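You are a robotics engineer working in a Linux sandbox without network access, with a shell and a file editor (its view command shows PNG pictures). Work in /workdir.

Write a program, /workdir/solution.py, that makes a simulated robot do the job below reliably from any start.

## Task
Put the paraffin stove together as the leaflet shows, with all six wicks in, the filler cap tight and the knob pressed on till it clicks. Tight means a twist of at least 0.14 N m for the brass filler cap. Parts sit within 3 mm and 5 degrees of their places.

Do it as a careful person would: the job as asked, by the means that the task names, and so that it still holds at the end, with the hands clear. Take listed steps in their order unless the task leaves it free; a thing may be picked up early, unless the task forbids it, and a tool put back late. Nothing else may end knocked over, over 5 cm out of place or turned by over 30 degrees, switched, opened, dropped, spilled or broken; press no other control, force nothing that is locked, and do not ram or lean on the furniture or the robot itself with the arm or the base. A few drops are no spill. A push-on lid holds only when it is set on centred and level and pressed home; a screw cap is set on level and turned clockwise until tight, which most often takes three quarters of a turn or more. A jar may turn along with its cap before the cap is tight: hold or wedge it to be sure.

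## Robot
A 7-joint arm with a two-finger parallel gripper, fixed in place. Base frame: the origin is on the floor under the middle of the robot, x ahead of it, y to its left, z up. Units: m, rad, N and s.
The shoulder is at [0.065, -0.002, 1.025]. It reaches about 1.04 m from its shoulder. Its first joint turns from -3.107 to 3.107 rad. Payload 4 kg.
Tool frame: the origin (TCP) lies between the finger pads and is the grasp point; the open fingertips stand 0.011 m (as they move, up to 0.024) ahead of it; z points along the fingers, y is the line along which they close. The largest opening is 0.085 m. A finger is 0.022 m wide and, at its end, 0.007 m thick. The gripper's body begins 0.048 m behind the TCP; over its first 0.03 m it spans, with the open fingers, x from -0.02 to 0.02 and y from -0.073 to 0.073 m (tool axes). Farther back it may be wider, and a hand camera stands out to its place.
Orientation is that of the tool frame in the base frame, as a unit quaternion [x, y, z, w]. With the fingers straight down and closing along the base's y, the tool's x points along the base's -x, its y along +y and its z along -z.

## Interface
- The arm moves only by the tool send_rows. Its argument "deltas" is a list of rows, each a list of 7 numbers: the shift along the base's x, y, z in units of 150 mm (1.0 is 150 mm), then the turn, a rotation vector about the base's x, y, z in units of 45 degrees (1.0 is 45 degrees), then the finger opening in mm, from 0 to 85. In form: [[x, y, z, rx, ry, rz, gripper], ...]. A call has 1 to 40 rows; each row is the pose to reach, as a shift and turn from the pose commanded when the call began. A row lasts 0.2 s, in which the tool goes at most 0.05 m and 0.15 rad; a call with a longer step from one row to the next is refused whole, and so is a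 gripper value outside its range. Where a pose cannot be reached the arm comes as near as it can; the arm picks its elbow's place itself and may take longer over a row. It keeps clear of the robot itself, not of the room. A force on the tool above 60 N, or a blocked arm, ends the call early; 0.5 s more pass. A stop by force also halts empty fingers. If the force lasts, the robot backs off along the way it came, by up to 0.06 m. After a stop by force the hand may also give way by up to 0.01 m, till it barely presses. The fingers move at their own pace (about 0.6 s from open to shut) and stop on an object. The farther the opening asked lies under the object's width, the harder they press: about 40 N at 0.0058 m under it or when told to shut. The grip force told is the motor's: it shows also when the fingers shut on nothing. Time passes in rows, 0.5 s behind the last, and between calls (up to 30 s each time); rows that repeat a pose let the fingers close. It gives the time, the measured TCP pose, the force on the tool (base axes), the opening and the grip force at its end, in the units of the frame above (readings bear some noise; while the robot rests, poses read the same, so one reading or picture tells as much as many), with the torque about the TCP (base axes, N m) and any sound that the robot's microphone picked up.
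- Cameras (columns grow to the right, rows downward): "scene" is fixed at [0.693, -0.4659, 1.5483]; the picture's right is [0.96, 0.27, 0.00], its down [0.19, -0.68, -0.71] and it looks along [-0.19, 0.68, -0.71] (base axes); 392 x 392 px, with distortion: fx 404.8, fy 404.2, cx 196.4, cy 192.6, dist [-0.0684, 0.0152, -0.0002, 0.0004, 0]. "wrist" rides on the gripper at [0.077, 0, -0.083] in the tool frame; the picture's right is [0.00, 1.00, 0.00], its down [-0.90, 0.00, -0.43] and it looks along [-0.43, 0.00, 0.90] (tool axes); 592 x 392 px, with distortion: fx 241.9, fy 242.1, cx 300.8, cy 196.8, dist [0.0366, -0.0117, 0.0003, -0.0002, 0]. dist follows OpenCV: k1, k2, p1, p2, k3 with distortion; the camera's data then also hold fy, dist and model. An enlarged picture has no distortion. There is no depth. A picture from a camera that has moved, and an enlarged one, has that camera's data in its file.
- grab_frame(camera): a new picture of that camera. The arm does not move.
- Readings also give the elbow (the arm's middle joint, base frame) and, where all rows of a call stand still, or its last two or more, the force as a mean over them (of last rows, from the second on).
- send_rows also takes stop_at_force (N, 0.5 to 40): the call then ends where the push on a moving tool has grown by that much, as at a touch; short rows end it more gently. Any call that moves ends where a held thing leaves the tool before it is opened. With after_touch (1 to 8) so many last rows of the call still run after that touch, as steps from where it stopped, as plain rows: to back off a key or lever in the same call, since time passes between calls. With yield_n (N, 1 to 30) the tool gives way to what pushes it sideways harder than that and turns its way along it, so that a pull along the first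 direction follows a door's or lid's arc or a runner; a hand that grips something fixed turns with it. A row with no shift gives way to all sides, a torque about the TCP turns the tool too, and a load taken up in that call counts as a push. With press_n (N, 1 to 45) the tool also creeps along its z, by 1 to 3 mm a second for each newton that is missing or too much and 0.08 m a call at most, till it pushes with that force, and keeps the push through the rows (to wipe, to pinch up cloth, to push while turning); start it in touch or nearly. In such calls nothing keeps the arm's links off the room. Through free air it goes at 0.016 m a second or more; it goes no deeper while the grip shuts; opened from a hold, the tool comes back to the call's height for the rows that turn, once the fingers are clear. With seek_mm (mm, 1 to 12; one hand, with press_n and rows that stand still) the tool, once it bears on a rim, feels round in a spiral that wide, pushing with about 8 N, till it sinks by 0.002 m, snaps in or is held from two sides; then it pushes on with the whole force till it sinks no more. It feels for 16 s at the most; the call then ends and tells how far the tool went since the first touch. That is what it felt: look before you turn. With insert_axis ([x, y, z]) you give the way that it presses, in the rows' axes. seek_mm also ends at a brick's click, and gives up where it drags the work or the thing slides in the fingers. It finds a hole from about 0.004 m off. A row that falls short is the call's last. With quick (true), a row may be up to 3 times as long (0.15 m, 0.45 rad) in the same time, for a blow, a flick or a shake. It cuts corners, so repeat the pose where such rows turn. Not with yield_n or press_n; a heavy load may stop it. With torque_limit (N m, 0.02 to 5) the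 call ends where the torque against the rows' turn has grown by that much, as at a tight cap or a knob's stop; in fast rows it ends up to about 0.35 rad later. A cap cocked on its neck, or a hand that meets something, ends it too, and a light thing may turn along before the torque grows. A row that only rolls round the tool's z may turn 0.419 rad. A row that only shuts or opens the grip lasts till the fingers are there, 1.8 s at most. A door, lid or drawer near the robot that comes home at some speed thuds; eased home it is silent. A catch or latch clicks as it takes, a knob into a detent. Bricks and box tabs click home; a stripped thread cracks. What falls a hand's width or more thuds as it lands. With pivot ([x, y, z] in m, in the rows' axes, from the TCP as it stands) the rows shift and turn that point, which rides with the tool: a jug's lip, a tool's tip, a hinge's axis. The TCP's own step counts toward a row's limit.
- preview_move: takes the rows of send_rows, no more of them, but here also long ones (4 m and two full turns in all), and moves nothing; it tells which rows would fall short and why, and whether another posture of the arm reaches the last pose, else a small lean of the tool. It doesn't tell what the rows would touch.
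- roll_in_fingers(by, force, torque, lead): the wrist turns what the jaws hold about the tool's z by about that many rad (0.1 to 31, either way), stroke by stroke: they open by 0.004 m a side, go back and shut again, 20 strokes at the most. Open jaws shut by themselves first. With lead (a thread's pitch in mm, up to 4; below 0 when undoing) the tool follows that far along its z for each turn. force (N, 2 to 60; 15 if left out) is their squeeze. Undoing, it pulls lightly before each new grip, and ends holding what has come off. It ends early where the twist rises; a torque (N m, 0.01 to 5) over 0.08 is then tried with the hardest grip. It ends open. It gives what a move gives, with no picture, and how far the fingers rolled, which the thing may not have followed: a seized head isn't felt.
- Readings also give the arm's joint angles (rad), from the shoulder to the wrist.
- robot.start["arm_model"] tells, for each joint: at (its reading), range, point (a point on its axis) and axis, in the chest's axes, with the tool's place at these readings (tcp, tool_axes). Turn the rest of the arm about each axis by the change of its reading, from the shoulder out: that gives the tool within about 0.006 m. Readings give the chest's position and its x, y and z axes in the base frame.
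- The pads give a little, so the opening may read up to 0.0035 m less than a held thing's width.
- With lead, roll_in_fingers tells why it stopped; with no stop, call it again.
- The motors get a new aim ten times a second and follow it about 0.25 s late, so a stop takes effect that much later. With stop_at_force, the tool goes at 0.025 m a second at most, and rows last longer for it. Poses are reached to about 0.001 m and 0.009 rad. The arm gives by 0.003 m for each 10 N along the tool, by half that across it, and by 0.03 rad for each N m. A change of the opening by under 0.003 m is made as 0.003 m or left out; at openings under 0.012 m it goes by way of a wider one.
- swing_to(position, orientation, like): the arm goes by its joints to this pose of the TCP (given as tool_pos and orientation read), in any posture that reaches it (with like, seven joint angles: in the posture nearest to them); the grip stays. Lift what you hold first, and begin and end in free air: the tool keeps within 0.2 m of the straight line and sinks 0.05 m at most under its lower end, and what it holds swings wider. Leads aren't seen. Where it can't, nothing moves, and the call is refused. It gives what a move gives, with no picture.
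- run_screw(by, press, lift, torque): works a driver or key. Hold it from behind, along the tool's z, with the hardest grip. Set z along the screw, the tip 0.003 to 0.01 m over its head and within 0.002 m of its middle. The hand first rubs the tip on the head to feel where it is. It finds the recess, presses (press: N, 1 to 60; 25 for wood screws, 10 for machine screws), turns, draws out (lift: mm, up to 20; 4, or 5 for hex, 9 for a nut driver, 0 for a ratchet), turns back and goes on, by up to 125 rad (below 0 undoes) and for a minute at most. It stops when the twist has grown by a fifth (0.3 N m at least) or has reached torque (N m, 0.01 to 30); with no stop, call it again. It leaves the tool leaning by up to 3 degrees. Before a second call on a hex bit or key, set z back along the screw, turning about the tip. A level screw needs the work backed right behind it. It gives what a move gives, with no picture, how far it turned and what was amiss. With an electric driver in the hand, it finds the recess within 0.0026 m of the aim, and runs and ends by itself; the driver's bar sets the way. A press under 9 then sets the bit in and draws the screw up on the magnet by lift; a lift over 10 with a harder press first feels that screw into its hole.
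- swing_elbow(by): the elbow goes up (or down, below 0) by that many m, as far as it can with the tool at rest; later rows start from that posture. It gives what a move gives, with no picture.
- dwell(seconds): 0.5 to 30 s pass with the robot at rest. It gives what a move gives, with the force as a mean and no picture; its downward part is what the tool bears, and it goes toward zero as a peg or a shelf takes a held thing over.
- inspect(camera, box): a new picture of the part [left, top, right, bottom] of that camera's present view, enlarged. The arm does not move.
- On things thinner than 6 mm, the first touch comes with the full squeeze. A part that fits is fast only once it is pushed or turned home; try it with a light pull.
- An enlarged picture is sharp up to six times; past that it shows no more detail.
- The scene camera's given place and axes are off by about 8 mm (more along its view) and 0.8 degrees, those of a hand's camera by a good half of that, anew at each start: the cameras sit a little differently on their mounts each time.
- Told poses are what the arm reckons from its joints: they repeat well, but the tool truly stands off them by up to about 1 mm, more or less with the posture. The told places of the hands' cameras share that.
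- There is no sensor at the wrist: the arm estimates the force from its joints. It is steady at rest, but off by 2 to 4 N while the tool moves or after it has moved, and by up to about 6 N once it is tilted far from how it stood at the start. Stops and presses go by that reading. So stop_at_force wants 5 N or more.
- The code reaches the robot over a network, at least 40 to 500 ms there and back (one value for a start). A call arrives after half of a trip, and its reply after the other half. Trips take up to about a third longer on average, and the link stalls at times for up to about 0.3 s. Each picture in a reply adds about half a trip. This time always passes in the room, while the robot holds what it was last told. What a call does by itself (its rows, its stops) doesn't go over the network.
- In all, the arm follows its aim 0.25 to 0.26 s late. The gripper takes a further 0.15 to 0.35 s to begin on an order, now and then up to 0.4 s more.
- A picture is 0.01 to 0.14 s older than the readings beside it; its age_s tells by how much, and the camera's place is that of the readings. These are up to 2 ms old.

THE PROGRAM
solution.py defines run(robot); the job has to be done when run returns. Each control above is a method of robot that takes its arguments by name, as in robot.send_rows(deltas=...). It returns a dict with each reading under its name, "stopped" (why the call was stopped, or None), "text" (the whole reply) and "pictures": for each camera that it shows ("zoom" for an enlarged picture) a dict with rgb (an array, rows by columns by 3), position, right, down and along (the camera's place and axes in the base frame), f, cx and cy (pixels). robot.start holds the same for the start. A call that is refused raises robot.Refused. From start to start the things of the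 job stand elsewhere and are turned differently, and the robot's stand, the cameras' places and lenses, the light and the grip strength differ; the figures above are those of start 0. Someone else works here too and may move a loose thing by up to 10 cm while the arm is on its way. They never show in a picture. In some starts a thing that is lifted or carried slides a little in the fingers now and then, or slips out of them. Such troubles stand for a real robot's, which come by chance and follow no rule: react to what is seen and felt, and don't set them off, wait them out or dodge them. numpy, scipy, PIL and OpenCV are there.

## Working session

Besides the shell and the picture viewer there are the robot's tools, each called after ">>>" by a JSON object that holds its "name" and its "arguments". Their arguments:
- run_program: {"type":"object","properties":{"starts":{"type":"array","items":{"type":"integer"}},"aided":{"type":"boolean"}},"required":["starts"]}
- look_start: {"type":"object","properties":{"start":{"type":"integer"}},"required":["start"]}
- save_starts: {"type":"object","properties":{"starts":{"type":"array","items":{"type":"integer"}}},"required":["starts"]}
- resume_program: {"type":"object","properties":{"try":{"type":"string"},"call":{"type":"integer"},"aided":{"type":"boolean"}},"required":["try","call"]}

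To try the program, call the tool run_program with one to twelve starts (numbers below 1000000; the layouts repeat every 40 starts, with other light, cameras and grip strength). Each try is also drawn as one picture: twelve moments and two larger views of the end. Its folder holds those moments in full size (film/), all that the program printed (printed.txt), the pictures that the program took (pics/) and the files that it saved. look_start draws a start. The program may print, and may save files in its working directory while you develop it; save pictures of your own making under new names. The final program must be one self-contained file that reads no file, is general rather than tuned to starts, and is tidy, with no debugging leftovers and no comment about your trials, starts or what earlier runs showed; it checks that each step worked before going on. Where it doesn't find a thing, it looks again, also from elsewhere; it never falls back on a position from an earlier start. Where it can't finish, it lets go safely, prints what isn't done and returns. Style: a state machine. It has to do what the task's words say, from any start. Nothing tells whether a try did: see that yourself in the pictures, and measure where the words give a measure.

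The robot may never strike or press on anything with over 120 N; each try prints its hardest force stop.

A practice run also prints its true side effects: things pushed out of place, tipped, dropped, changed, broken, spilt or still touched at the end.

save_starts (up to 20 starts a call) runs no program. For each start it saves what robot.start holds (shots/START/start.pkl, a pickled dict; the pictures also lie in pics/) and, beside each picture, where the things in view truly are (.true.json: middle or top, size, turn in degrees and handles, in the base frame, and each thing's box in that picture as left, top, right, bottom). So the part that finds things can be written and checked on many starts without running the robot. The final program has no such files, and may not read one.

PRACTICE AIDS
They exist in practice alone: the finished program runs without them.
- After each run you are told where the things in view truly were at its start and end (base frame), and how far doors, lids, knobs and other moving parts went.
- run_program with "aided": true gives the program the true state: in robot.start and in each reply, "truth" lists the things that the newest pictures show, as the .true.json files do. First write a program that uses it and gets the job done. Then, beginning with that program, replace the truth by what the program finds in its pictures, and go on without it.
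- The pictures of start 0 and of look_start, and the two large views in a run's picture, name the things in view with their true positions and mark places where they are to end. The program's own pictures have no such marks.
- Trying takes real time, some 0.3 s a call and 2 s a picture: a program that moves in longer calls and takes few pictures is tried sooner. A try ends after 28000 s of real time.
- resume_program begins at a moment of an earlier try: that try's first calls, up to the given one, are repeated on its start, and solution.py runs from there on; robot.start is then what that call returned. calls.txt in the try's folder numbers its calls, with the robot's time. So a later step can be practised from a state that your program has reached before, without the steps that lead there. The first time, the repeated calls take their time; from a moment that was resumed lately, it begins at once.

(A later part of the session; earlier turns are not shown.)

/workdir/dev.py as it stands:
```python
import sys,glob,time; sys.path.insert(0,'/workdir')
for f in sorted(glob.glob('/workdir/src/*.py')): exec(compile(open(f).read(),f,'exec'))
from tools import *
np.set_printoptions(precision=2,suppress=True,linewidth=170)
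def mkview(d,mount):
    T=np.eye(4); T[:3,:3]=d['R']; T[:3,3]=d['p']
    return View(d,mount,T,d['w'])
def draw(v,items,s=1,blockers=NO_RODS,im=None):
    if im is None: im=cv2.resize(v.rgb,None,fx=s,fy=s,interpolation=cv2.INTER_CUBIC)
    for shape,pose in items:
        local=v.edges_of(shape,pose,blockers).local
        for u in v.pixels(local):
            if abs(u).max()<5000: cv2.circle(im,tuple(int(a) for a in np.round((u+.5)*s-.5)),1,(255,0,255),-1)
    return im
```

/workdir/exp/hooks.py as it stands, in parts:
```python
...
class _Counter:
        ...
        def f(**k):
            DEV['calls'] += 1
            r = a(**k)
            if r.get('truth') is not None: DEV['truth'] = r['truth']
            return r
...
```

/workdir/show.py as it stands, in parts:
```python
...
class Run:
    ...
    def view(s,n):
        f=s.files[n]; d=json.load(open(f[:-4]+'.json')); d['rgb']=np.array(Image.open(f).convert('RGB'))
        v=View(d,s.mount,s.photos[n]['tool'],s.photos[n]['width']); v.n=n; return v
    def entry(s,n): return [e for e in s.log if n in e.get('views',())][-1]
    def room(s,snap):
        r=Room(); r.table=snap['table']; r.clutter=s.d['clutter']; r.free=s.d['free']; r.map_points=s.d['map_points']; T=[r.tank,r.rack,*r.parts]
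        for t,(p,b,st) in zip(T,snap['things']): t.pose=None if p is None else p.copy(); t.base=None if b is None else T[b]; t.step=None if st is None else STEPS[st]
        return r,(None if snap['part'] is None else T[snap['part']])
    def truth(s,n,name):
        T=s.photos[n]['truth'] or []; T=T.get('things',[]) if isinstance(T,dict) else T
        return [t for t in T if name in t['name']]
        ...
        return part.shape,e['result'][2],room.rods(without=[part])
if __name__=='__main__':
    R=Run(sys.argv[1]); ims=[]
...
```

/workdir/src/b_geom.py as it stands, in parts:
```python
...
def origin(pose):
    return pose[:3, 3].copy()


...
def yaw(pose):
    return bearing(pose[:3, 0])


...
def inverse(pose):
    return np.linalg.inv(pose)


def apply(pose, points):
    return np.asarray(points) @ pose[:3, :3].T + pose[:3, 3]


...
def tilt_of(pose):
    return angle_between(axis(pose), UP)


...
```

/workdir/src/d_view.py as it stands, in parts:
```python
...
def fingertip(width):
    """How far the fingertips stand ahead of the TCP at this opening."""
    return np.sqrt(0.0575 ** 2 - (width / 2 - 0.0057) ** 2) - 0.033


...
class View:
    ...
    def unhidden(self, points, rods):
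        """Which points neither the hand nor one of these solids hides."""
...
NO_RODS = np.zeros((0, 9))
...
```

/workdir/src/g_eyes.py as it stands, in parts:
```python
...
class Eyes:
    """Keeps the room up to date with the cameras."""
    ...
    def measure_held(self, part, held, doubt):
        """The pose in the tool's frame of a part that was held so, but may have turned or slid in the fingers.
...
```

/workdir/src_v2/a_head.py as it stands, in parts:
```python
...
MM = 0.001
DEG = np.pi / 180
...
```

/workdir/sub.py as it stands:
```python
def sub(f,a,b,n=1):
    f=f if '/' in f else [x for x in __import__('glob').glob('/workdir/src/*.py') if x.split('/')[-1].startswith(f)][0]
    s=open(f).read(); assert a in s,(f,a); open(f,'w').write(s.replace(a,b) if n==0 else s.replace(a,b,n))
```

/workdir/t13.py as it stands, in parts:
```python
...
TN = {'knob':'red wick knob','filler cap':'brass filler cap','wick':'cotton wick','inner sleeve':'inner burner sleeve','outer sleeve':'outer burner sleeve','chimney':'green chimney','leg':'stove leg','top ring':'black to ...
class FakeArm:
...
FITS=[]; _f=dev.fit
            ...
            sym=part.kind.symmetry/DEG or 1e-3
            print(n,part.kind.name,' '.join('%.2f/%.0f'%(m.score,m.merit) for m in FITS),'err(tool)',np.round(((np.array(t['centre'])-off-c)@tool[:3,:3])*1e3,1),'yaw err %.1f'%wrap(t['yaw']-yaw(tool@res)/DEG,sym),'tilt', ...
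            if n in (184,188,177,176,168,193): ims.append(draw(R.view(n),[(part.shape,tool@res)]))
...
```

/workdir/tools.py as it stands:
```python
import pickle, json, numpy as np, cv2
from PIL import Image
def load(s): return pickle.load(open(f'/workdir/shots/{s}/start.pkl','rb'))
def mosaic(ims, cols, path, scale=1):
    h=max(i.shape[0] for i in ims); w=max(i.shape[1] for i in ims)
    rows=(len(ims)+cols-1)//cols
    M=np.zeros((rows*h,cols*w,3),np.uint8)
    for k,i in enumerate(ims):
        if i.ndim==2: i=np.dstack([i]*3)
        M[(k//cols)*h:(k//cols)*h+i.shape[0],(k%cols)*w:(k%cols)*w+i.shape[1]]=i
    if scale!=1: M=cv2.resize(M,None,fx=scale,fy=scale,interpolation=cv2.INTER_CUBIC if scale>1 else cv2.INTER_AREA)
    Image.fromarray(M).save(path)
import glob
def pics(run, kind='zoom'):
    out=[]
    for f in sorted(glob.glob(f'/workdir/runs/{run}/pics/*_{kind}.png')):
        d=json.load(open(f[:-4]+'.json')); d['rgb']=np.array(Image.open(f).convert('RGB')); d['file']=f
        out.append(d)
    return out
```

```bash
cd /workdir; python t13.py 'ring' 020_start0 020_start1 > tmp/o1.txt & python t13.py 'ring' 020_start2 020_start3 > tmp/o2.txt; wait; cat tmp/o1.txt tmp/o2.txt | cut -c1-200
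```

```text
020_start0
176 top ring 0.22/7 0.67/34 err(tool) [-0.2 -0.8 -1.1] yaw err 1.5 tilt 3 fit 1.1 w 2.7 0.9s SLID  phi 106 apart 14.9 ratio 5.12
177 top ring 0.62/32 0.64/34 err(tool) [ 0.  -0.1 -0.7] yaw err 1.4 tilt 4 fit 1.0 w 2.7 0.7s   phi 106 apart 0.9 ratio 1.05
178 top ring 0.59/30 0.61/31 err(tool) [-0.4 -0.5 -0.7] yaw err 1.0 tilt 4 fit 2.6 w 2.7 0.7s   phi 106 apart 4.4 ratio 1.03
181 top ring 0.55/28 0.61/31 err(tool) [-0.4 -0.1 -0.5] yaw err 1.0 tilt 4 fit 2.2 w 2.7 0.6s  low phi 105 apart 3.7 ratio 1.11
184 top ring 0.53/25 0.56/28 err(tool) [ 0.5 -0.4 -2. ] yaw err 0.8 tilt 2 fit 0.9 w 2.7 0.6s  low phi 105 apart 2.4 ratio 1.10
187 top ring 0.57/28 0.61/30 err(tool) [ 0.5 -0.4 -2. ] yaw err 1.1 tilt 2 fit 0.8 w 2.7 0.7s  low phi 106 apart 0.7 ratio 1.09
190 top ring 0.62/31 0.62/31 err(tool) [ 0.3 -0.5 -1.9] yaw err 0.6 tilt 2 fit 1.1 w 2.4 0.9s   phi 106 apart 4.9 ratio 1.02
193 top ring 0.16/2 0.58/22 err(tool) [ 0.  -0.8 -2. ] yaw err 0.2 tilt 1 fit 0.4 w 2.7 0.7s SLID  phi 15 apart 11.5 ratio 10.82
194 top ring 0.58/21 0.58/22 err(tool) [-0.2 -0.1 -2.3] yaw err 0.1 tilt 1 fit 0.4 w 2.7 1.2s   phi 15 apart 1.2 ratio 1.03
195 top ring 0.43/17 0.53/22 err(tool) [-0.2  0.1 -2.1] yaw err -0.9 tilt 1 fit 1.2 w 2.1 1.4s   phi 15 apart 4.6 ratio 1.26
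198 top ring 0.43/18 0.58/24 err(tool) [ 0.2 -0.5 -2.6] yaw err -1.3 tilt 1 fit 1.2 w 2.1 0.9s  low phi 15 apart 5.4 ratio 1.31
201 top ring 0.45/19 0.57/23 err(tool) [ 0.3  0.1 -1.6] yaw err -0.4 tilt 1 fit 1.4 w 2.1 0.7s  low phi 15 apart 5.0 ratio 1.21
204 top ring 0.43/17 0.58/22 err(tool) [ 0.9 -0.3 -2.2] yaw err -1.7 tilt 1 fit 0.8 w 2.1 0.9s  low phi 15 apart 4.8 ratio 1.32
207 top ring 0.42/17 0.57/23 err(tool) [ 0.6  0.  -1.3] yaw err -0.3 tilt 1 fit 0.4 w 2.1 1.0s  low phi 16 apart 3.6 ratio 1.32
210 top ring 0.56/23 0.58/24 err(tool) [ 0.9  0.5 -0.8] yaw err -0.3 tilt 1 fit 0.3 w 2.1 0.8s   phi 16 apart 0.8 ratio 1.03
213 top ring 0.15/2 0.61/26 err(tool) [ 0.2 -0.6 -2.2] yaw err 0.5 tilt 1 fit 0.7 w 2.7 0.7s SLID  phi 15 apart 12.3 ratio 14.99
214 top ring 0.60/24 0.61/25 err(tool) [ 0.4 -0.3 -2.7] yaw err 0.4 tilt 1 fit 0.5 w 2.7 0.6s   phi 15 apart 1.9 ratio 1.03
020_start1
168 top ring 0.17/2 0.49/12 err(tool) [ 0.3  1.4 -6.1] yaw err -4.7 tilt 1 fit 7.7 w 2.8 1.2s SLID  phi 21 apart 30.8 ratio 7.45
169 top ring 0.43/10 0.56/13 err(tool) [ 0.3  0.6 -6.4] yaw err -4.5 tilt 1 fit 7.5 w 2.8 1.1s   phi 21 apart 12.5 ratio 1.27
170 top ring 0.43/10 0.52/11 err(tool) [-0.2  0.1 -5.9] yaw err -4.0 tilt 2 fit 7.0 w 2.8 0.7s   phi 21 apart 15.5 ratio 1.11
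173 top ring 0.40/9 0.54/12 err(tool) [-0.3 -0.1 -6.9] yaw err -4.1 tilt 2 fit 6.4 w 2.8 1.1s  low phi 21 apart 20.7 ratio 1.23
176 top ring 0.41/9 0.51/11 err(tool) [ 0.  -1.  -6.6] yaw err -4.1 tilt 1 fit 6.5 w 2.8 0.9s  low phi 21 apart 11.0 ratio 1.19
179 top ring 0.40/9 0.51/11 err(tool) [-0.1 -0.2 -6.5] yaw err -4.2 tilt 2 fit 6.3 w 2.8 1.1s  low phi 21 apart 11.0 ratio 1.26
182 top ring 0.37/8 0.53/12 err(tool) [ 0.2  0.3 -5.6] yaw err -4.3 tilt 1 fit 5.6 w 2.8 1.1s  low phi 21 apart 17.4 ratio 1.50
185 top ring 0.45/10 0.48/10 err(tool) [-0.6 -0.5 -5.6] yaw err -4.1 tilt 2 fit 5.5 w 2.8 1.3s   phi 21 apart 5.8 ratio 1.05
188 top ring 0.45/16 0.62/26 err(tool) [-0.2 -0.1 -1.8] yaw err 1.4 tilt 2 fit 1.6 w 3.9 0.8s SLID  phi 90 apart 5.3 ratio 1.58
189 top ring 0.60/26 0.61/26 err(tool) [-1.1  0.3 -1.7] yaw err 1.3 tilt 2 fit 1.3 w 3.9 0.5s   phi 90 apart 1.6 ratio 1.01
190 top ring 0.58/23 0.60/25 err(tool) [-1.7  0.6 -1.7] yaw err 1.4 tilt 1 fit 1.2 w 3.9 0.5s   phi 90 apart 2.1 ratio 1.05
193 top ring 0.58/24 0.59/25 err(tool) [-0.   0.5 -2. ] yaw err 0.6 tilt 2 fit 1.5 w 3.9 0.5s  low phi 90 apart 0.5 ratio 1.06
196 top ring 0.58/24 0.60/25 err(tool) [-0.1  0.3 -2. ] yaw err 0.7 tilt 1 fit 1.5 w 3.9 0.6s  low phi 90 apart 2.3 ratio 1.03
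199 top ring 0.61/25 0.62/26 err(tool) [-0.2  0.1 -1.1] yaw err 0.8 tilt 2 fit 1.7 w 3.9 0.5s  low phi 90 apart 0.9 ratio 1.02
202 top ring 0.64/26 0.61/26 err(tool) [ 0.1  0.3 -1.5] yaw err 0.8 tilt 1 fit 1.2 w 3.9 0.5s  low phi 90 apart 2.2 ratio 0.97
205 top ring 0.62/26 0.63/26 err(tool) [ 0.7 -0.2 -0.8] yaw err 0.8 tilt 1 fit 0.7 w 3.9 0.6s   phi 90 apart 5.6 ratio 1.03
208 top ring 0.60/24 0.65/27 err(tool) [ 1.   0.7 -1.7] yaw err 0.4 tilt 2 fit 0.8 w 3.9 0.6s SLID  phi 90 apart 2.6 ratio 1.15
209 top ring 0.64/28 0.64/28 err(tool) [ 0.1  1.3 -1.4] yaw err 0.4 tilt 2 fit 0.9 w 3.9 0.5s   phi 90 apart 0.0 ratio 1.00
210 top ring 0.60/26 0.59/25 err(tool) [ 1.   0.5 -1.2] yaw err 0.3 tilt 1 fit 1.6 w 3.9 0.5s   phi 90 apart 0.2 ratio 0.99
213 top ring 0.61/26 0.63/26 err(tool) [ 0.5 -0.2 -1.8] yaw err 1.1 tilt 1 fit 1.5 w 3.9 0.6s  low phi 90 apart 0.9 ratio 1.02
216 top ring 0.59/25 0.61/25 err(tool) [ 0.7  0.7 -1. ] yaw err 1.4 tilt 1 fit 1.3 w 3.9 0.6s   phi 90 apart 1.6 ratio 1.03
020_start2
177 top ring 0.11/0 0.64/40 err(tool) [-0.1 -0.9 -1.4] yaw err 0.5 tilt 0 fit 1.2 w 2.7 1.2s SLID  phi 12 apart 15.8 ratio 39.97
178 top ring 0.62/38 0.64/39 err(tool) [ 0.1 -0.7 -1.4] yaw err 0.3 tilt 0 fit 1.7 w 2.7 0.8s   phi 13 apart 0.7 ratio 1.02
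179 top ring 0.65/40 0.66/40 err(tool) [-0.8 -0.9 -1. ] yaw err 0.2 tilt 2 fit 2.1 w 2.7 1.1s   phi 13 apart 0.0 ratio 1.00
182 top ring 0.60/36 0.63/38 err(tool) [-0.4 -0.6 -1.7] yaw err 0.3 tilt 2 fit 2.9 w 2.7 0.7s  low phi 13 apart 1.6 ratio 1.03
185 top ring 0.60/36 0.63/38 err(tool) [-0.5 -0.4 -1.3] yaw err 0.4 tilt 1 fit 2.3 w 2.7 0.9s  low phi 12 apart 1.4 ratio 1.04
188 top ring 0.61/36 0.61/36 err(tool) [-0.5 -0.6 -0.7] yaw err -0.2 tilt 2 fit 2.4 w 2.7 1.0s  low phi 12 apart 0.0 ratio 1.00
191 top ring 0.57/33 0.58/33 err(tool) [-0.1 -1.1 -1.3] yaw err 0.3 tilt 1 fit 1.8 w 2.7 1.4s  low phi 12 apart 3.1 ratio 1.00
194 top ring 0.63/38 0.63/38 err(tool) [-0.9 -0.1 -1.5] yaw err 0.3 tilt 1 fit 2.0 w 2.7 1.3s   phi 12 apart 0.1 ratio 1.00
209 top ring 0.49/23 0.60/32 err(tool) [-1.1  0.6 -0.6] yaw err 0.5 tilt 1 fit 0.5 w 4.0 0.7s SLID  phi 88 apart 3.4 ratio 1.40
210 top ring 0.55/29 0.56/29 err(tool) [ 0.2 -0.7 -0.2] yaw err 0.8 tilt 1 fit 0.4 w 4.0 0.7s   phi 89 apart 1.2 ratio 1.01
213 top ring 0.53/27 0.55/28 err(tool) [ 0.7 -0.3 -0.3] yaw err 1.3 tilt 1 fit 0.5 w 4.0 0.9s  low phi 89 apart 1.7 ratio 1.04
020_start3
165 top ring 0.04/-3 0.59/28 err(tool) [-0.5  0.4 -1. ] yaw err -0.6 tilt 1 fit 1.1 w 2.2 0.8s SLID  phi 15 apart 18.3 ratio 28.07
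166 top ring 0.57/27 0.58/29 err(tool) [-0.6  0.  -0.3] yaw err -0.6 tilt 1 fit 1.2 w 2.2 0.8s   phi 15 apart 3.9 ratio 1.08
167 top ring 0.56/27 0.57/27 err(tool) [-0.1  0.3 -0.4] yaw err 0.2 tilt 1 fit 0.4 w 2.2 1.1s   phi 15 apart 0.0 ratio 1.00
170 top ring 0.58/27 0.56/28 err(tool) [-0.  -0.1 -0.6] yaw err 0.2 tilt 1 fit 1.0 w 2.2 1.0s  low phi 15 apart 2.6 ratio 1.04
173 top ring 0.57/26 0.59/29 err(tool) [ 0.1 -0.2 -1.1] yaw err 0.6 tilt 1 fit 0.5 w 1.9 1.0s  low phi 15 apart 1.0 ratio 1.08
176 top ring 0.57/28 0.57/28 err(tool) [-0.4 -0.5 -0.5] yaw err 0.6 tilt 1 fit 0.9 w 1.9 1.0s  low phi 15 apart 0.4 ratio 1.01
179 top ring 0.59/30 0.58/29 err(tool) [-0.4 -0.1 -0.6] yaw err 0.6 tilt 1 fit 0.6 w 1.9 0.8s   phi 15 apart 0.1 ratio 0.99
182 top ring 0.19/5 0.67/38 err(tool) [-0.4  0.5 -1.8] yaw err -0.4 tilt 1 fit 0.3 w 3.0 0.9s SLID  phi 45 apart 8.3 ratio 7.18
183 top ring 0.67/39 0.65/39 err(tool) [-0.3  0.5 -1.5] yaw err -0.3 tilt 1 fit 0.3 w 3.0 1.1s   phi 45 apart 1.9 ratio 1.02
184 top ring 0.08/-1 0.59/33 err(tool) [-0.2  0.8 -1.7] yaw err -0.5 tilt 5 fit 4.0 w 1.9 0.8s SLID  phi 43 apart 18.4 ratio 33.23
187 top ring 0.66/38 0.67/39 err(tool) [ 0.5  0.5 -1.5] yaw err -0.5 tilt 5 fit 4.1 w 2.2 0.8s   phi 43 apart 0.1 ratio 1.02
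188 top ring 0.67/39 0.67/40 err(tool) [-0.1  0.  -2.2] yaw err 0.5 tilt 8 fit 7.4 w 2.2 0.8s   phi 43 apart 1.0 ratio 1.01
191 top ring 0.62/35 0.63/38 err(tool) [ 0.1  0.1 -2. ] yaw err 0.1 tilt 8 fit 7.1 w 2.2 1.1s  low phi 43 apart 2.7 ratio 1.07
```

```bash
cd /workdir; python show.py 020_start1 166- 167- 168- 169- ; echo
```

```text
(no output)
```

View /workdir/tmp/show.png

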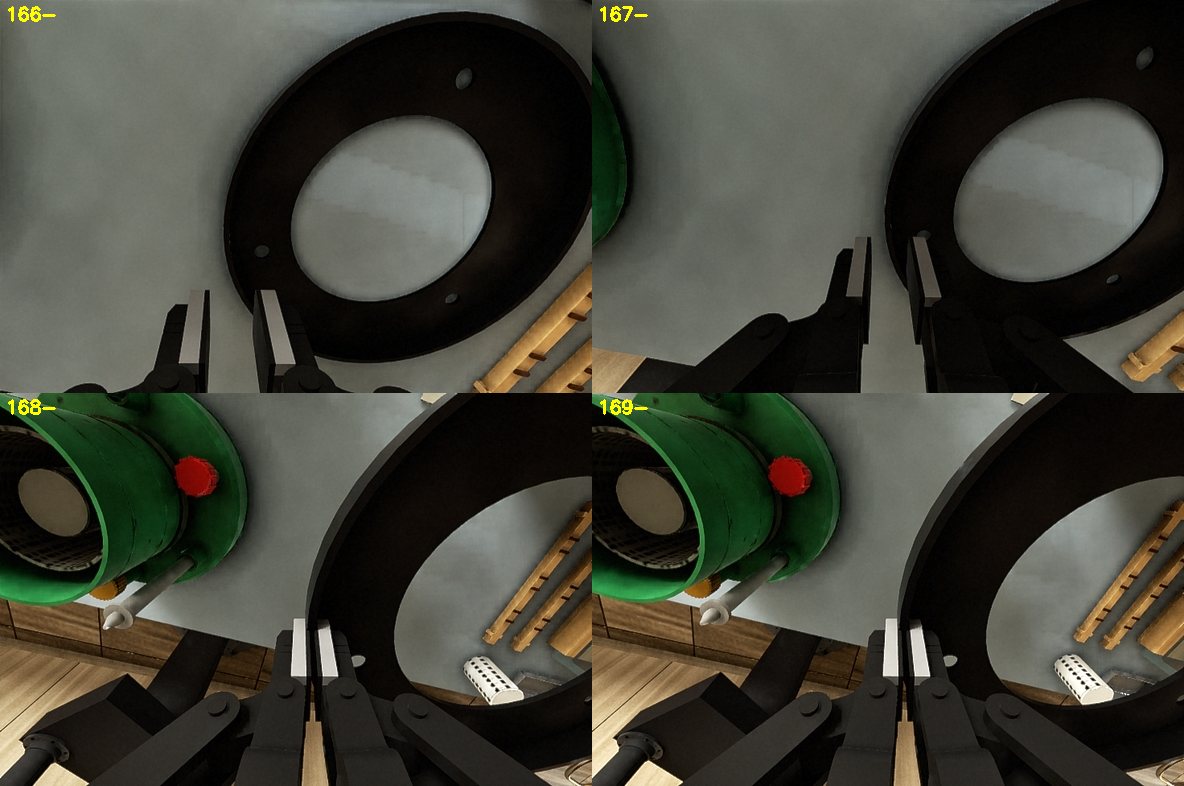

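```bash
cd /workdir; cat dev.py | head -60; cat > t16.py <<'E'
from t13 import *
run,n=sys.argv[1].split(':'); R=Run(run); n=int(n); e=R.entry(n); room,part=R.room(e['snap']); FITS.clear()
res=Eyes(FakeArm(R,e),room).measure_held(part,e['args'][0],5)
ims=[]
tool=e['snap']['tool']
for m in FITS[:4]:
    print(m.score,m.size,m.merit,tilt_of(m.pose)/DEG,yaw(m.pose)/DEG, apply(inverse(tool)@m.pose,part.shape.middle)*1e3)
    ims.append(draw(R.view(n),[(part.shape,m.pose)])); cv2.putText(ims[-1],'%.2f/%.0f'%(m.score,m.merit),(5,20),0,.6,(255,255,0),2)
print(R.truth(n,TN[part.kind.name]))
mosaic(ims,2,'tmp/show.png',1)
E
python t16.py 020_start1:168
```

```text
import sys,glob,time; sys.path.insert(0,'/workdir')
for f in sorted(glob.glob('/workdir/src/*.py')): exec(compile(open(f).read(),f,'exec'))
from tools import *
np.set_printoptions(precision=2,suppress=True,linewidth=170)
def mkview(d,mount):
    T=np.eye(4); T[:3,:3]=d['R']; T[:3,3]=d['p']
    return View(d,mount,T,d['w'])
def draw(v,items,s=1,blockers=NO_RODS,im=None):
    if im is None: im=cv2.resize(v.rgb,None,fx=s,fy=s,interpolation=cv2.INTER_CUBIC)
    for shape,pose in items:
        local=v.edges_of(shape,pose,blockers).local
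        for u in v.pixels(local):
            if abs(u).max()<5000: cv2.circle(im,tuple(int(a) for a in np.round((u+.5)*s-.5)),1,(255,0,255),-1)
    return im
0.16852677520274803 24.361173927783966 1.669392689424298 0.4268618608819326 76.36942714136168 [ -0.1  103.17  19.94]
0.5241967460261582 29.03273230791092 12.315590573264325 4.115615694656129 79.24721987287072 [  5.09 102.36  28.03]
0.5559590903942299 26.68368172645569 12.166667248363868 4.051440660013825 81.15139139442886 [  5.56 101.98  27.46]
0.5610929193235927 26.723958492279053 12.322228037087466 0.7663782887406001 85.26802706814195 [  5.55 102.23  23.85]
[{'name': 'black top ring', 'centre': [0.721, 0.269, 0.967], 'size': [0.21, 0.207, 0.017], 'yaw': -40.0, 'tilt': 1, 'foot_top_z': [0.956, 0.978]}]
```

View /workdir/tmp/show.png

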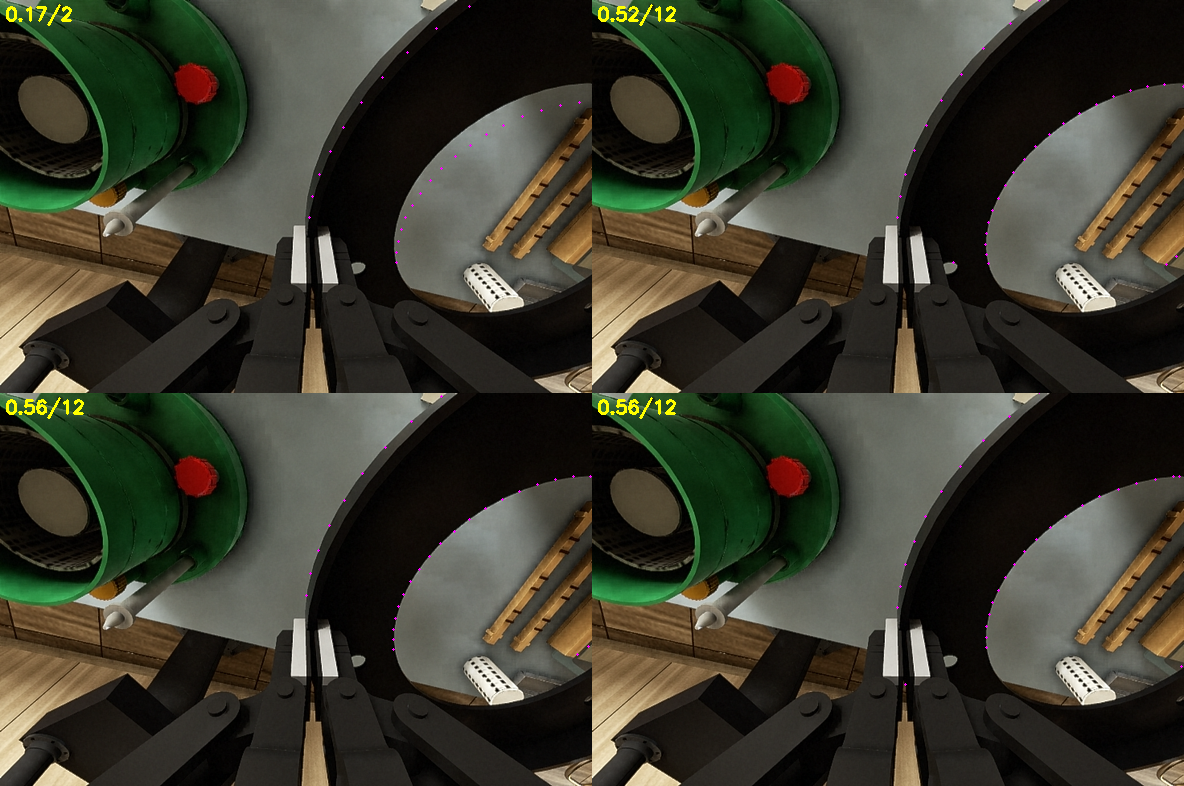

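```bash
cd /workdir; cat > t17.py <<'E'
from show import *
def mask(v):
    ys,xs=np.mgrid[0:392:2,0:592:2]; px=np.c_[xs.ravel(),ys.ravel()]
    P=apply(v.camera,np.c_[(px-v.centre)/v.focal,np.ones(len(px))]*0.5)
    m=~v.unhidden(P,NO_RODS); return cv2.resize(m.reshape(xs.shape).astype(np.uint8),(592,392),interpolation=cv2.INTER_NEAREST)
if __name__=='__main__':
  if len(sys.argv)==1:
    for run in ('020_start1','020_start2'):
        R=Run(run); print(run,[(n,round(p['width']*1e3)) for n,p in enumerate(R.photos) if R.view(n).focal<260])
  else:
    ims=[]
    for a in sys.argv[1:]:
        run,n=a.split(':'); v=Run(run).view(int(n)); m=mask(v); im=(255*(v.rgb/255)**.6).astype(np.uint8)
        cs,_=cv2.findContours(m,cv2.RETR_LIST,cv2.CHAIN_APPROX_NONE); cv2.drawContours(im,cs,-1,(255,0,255),1); cv2.putText(im,'%s w%.0f'%(n,v.width*1e3),(5,20),0,.6,(255,255,0),2); ims.append(im)
    mosaic(ims,2,'tmp/show.png',1.2)
E
python t17.py
```

```text
020_start1 [(0, 85), (6, 85), (9, 85), (12, 85), (15, 85), (151, 18), (167, 16), (168, 3), (169, 3), (170, 3), (173, 3), (176, 3), (179, 3), (182, 3), (185, 3), (187, 17), (188, 4), (189, 4), (190, 4), (193, 4), (196, 4), (199, 4), (202, 4), (205, 4), (207, 17), (208, 4), (209, 4), (210, 4), (213, 4), (216, 4)]
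020_start2 [(0, 85), (6, 85), (9, 85), (12, 85), (15, 85), (139, 4), (143, 4), (177, 3), (178, 3), (179, 3), (182, 3), (185, 3), (188, 3), (191, 3), (194, 3), (209, 4), (210, 4), (213, 4), (229, 6), (233, 6)]
```

```bash
cd /workdir; python t17.py 020_start1:168 020_start2:177 020_start1:167 020_start1:6
```

```text
(no output)
```

View /workdir/tmp/show.png

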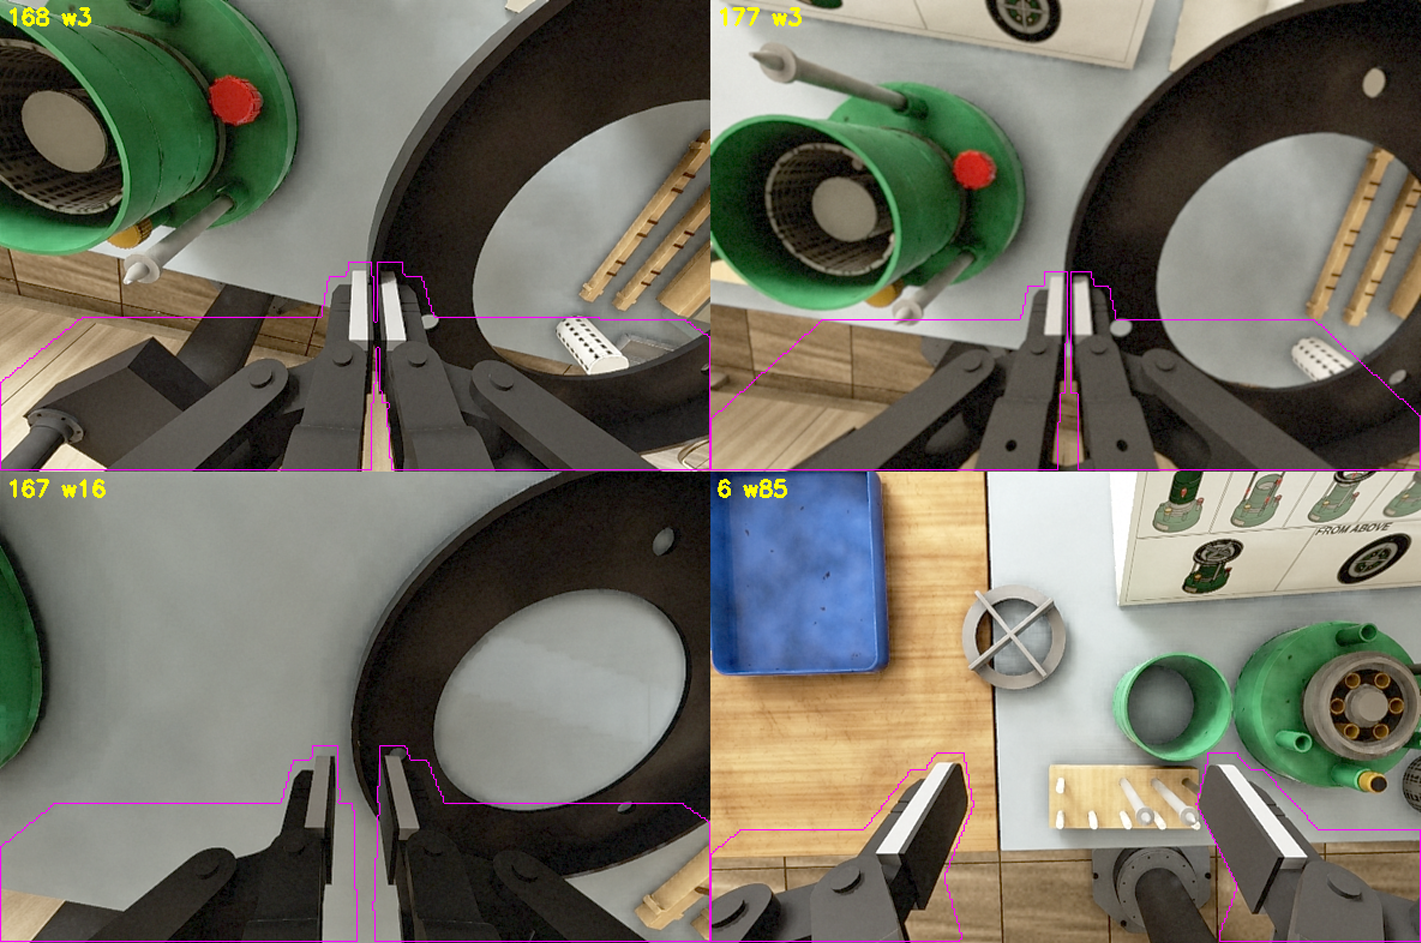

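```bash
cd /workdir; cat > t18.py <<'E'
from show import *
def back(v,px,x):
    C=inverse(v.tool)@v.camera; px=np.array(px,float)/1.2
    d=np.c_[(px-v.centre)/v.focal,np.ones(len(px))]@C[:3,:3].T
    P=origin(C)+d*((x-C[0,3])/d[:,:1]); print('w %.0f x %.0f'%(v.width*1e3,x*1e3),'tip %.1f'%(fingertip(v.width)*1e3),[('%.0f|%.0f(%.0f|%.0f)'%(p[1]*1e3,p[2]*1e3,(abs(p[1])-v.width/2)*1e3,(p[2]-fingertip(v.width))*1e3)) for p in P])
R=Run('020_start1')
for x in (0.007,.0135,.0195):
  back(R.view(168),[(268,359),(245,365),(100,470),(488,360),(515,368),(690,470),(330,345),(425,345),(300,366),(455,366)],x)
  back(R.view(167),[(215,847-472),(190,853-472),(60,942-472),(500,847-472),(525,853-472),(670,942-472),(280,835-472),(440,838-472)],x)
  back(R.view(6),[(745-710,885-472),(712-710,895-472),(840-710,865-472),(870-710,850-472),(1370-710,865-472),(1420-710,890-472)],x)
E
python t18.py
```

```text
w 3 x 7 tip 24.3 ['-29|-17(28|-41)', '-35|-19(33|-43)', '-53|-42(52|-67)', '29|-17(27|-41)', '35|-19(33|-43)', '57|-42(55|-66)', '-13|-12(12|-36)', '13|-12(12|-36)', '-20|-19(19|-43)', '19|-19(18|-43)']
w 16 x 7 tip 24.5 ['-38|-17(30|-41)', '-43|-19(35|-43)', '-59|-39(51|-63)', '34|-17(26|-41)', '40|-18(31|-43)', '56|-39(48|-63)', '-22|-13(14|-37)', '20|-14(12|-38)']
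w 85 x 7 tip 11.1 ['-76|-32(34|-43)', '-81|-34(39|-45)', '-59|-27(16|-38)', '-54|-23(12|-34)', '65|-27(22|-38)', '70|-32(28|-44)']
w 3 x 14 tip 24.3 ['-27|-22(25|-47)', '-32|-24(30|-48)', '-48|-45(47|-70)', '25|-22(24|-47)', '31|-25(29|-49)', '50|-45(49|-69)', '-12|-18(11|-42)', '11|-18(10|-42)', '-19|-24(17|-49)', '17|-24(16|-48)']
w 16 x 14 tip 24.5 ['-34|-22(26|-47)', '-39|-24(31|-49)', '-53|-43(45|-67)', '30|-22(22|-47)', '35|-24(27|-48)', '50|-42(42|-67)', '-20|-19(12|-43)', '17|-20(9|-44)']
w 85 x 14 tip 11.1 ['-69|-36(26|-47)', '-73|-38(31|-49)', '-53|-32(11|-43)', '-49|-28(6|-39)', '58|-31(15|-42)', '63|-37(20|-48)']
w 3 x 20 tip 24.3 ['-24|-28(23|-52)', '-29|-29(27|-54)', '-44|-48(42|-73)', '22|-28(21|-52)', '27|-30(26|-54)', '45|-48(43|-72)', '-12|-24(10|-48)', '10|-24(8|-48)', '-17|-29(16|-54)', '15|-29(13|-53)']
w 16 x 20 tip 24.5 ['-31|-28(23|-52)', '-36|-29(28|-54)', '-48|-46(40|-70)', '27|-28(18|-52)', '31|-29(23|-54)', '44|-45(36|-70)', '-19|-25(11|-49)', '15|-25(7|-50)']
w 85 x 20 tip 11.1 ['-62|-40(20|-51)', '-66|-42(23|-53)', '-48|-36(5|-47)', '-44|-33(2|-44)', '51|-36(9|-47)', '56|-40(13|-52)']
```

```bash
cd /workdir; python - <<'E'
from sub import sub
sub('d_','''    one_side = np.array([
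        [[-0.012, half - 0.0005, tip - 0.040], [0.012, half + 0.009, tip + 0.001]],
        [[-0.009, half, tip - 0.040], [0.009, half + 0.016, tip - 0.004]],
        [[-0.020, max(half - 0.008, 0.003), -0.1], [0.020, 0.075, tip - 0.039]],
        [[-0.030, 0.0, -0.1], [0.030, 0.04, -0.066]]])
''','''    links = [[[-0.014, max(half - 0.008, 0.003), -0.1], [0.014, half + out * MM, tip - back * MM]]
             for out, back in ((16, 38), (33, 44), (40, 51), (47, 59), (56, 66))]
    one_side = np.array([
        [[-0.012, half - 0.0005, tip - 0.040], [0.012, half + 0.008, tip + 0.001]],
        [[-0.008, half, tip - 0.040], [0.008, half + 0.015, tip - 0.004]],
        [[-0.030, 0.0, -0.1], [0.030, 0.04, -0.066]], *links])
''')
E
python t17.py 020_start1:168 020_start2:177 020_start1:167 020_start1:6
```

```text
(no output)
```

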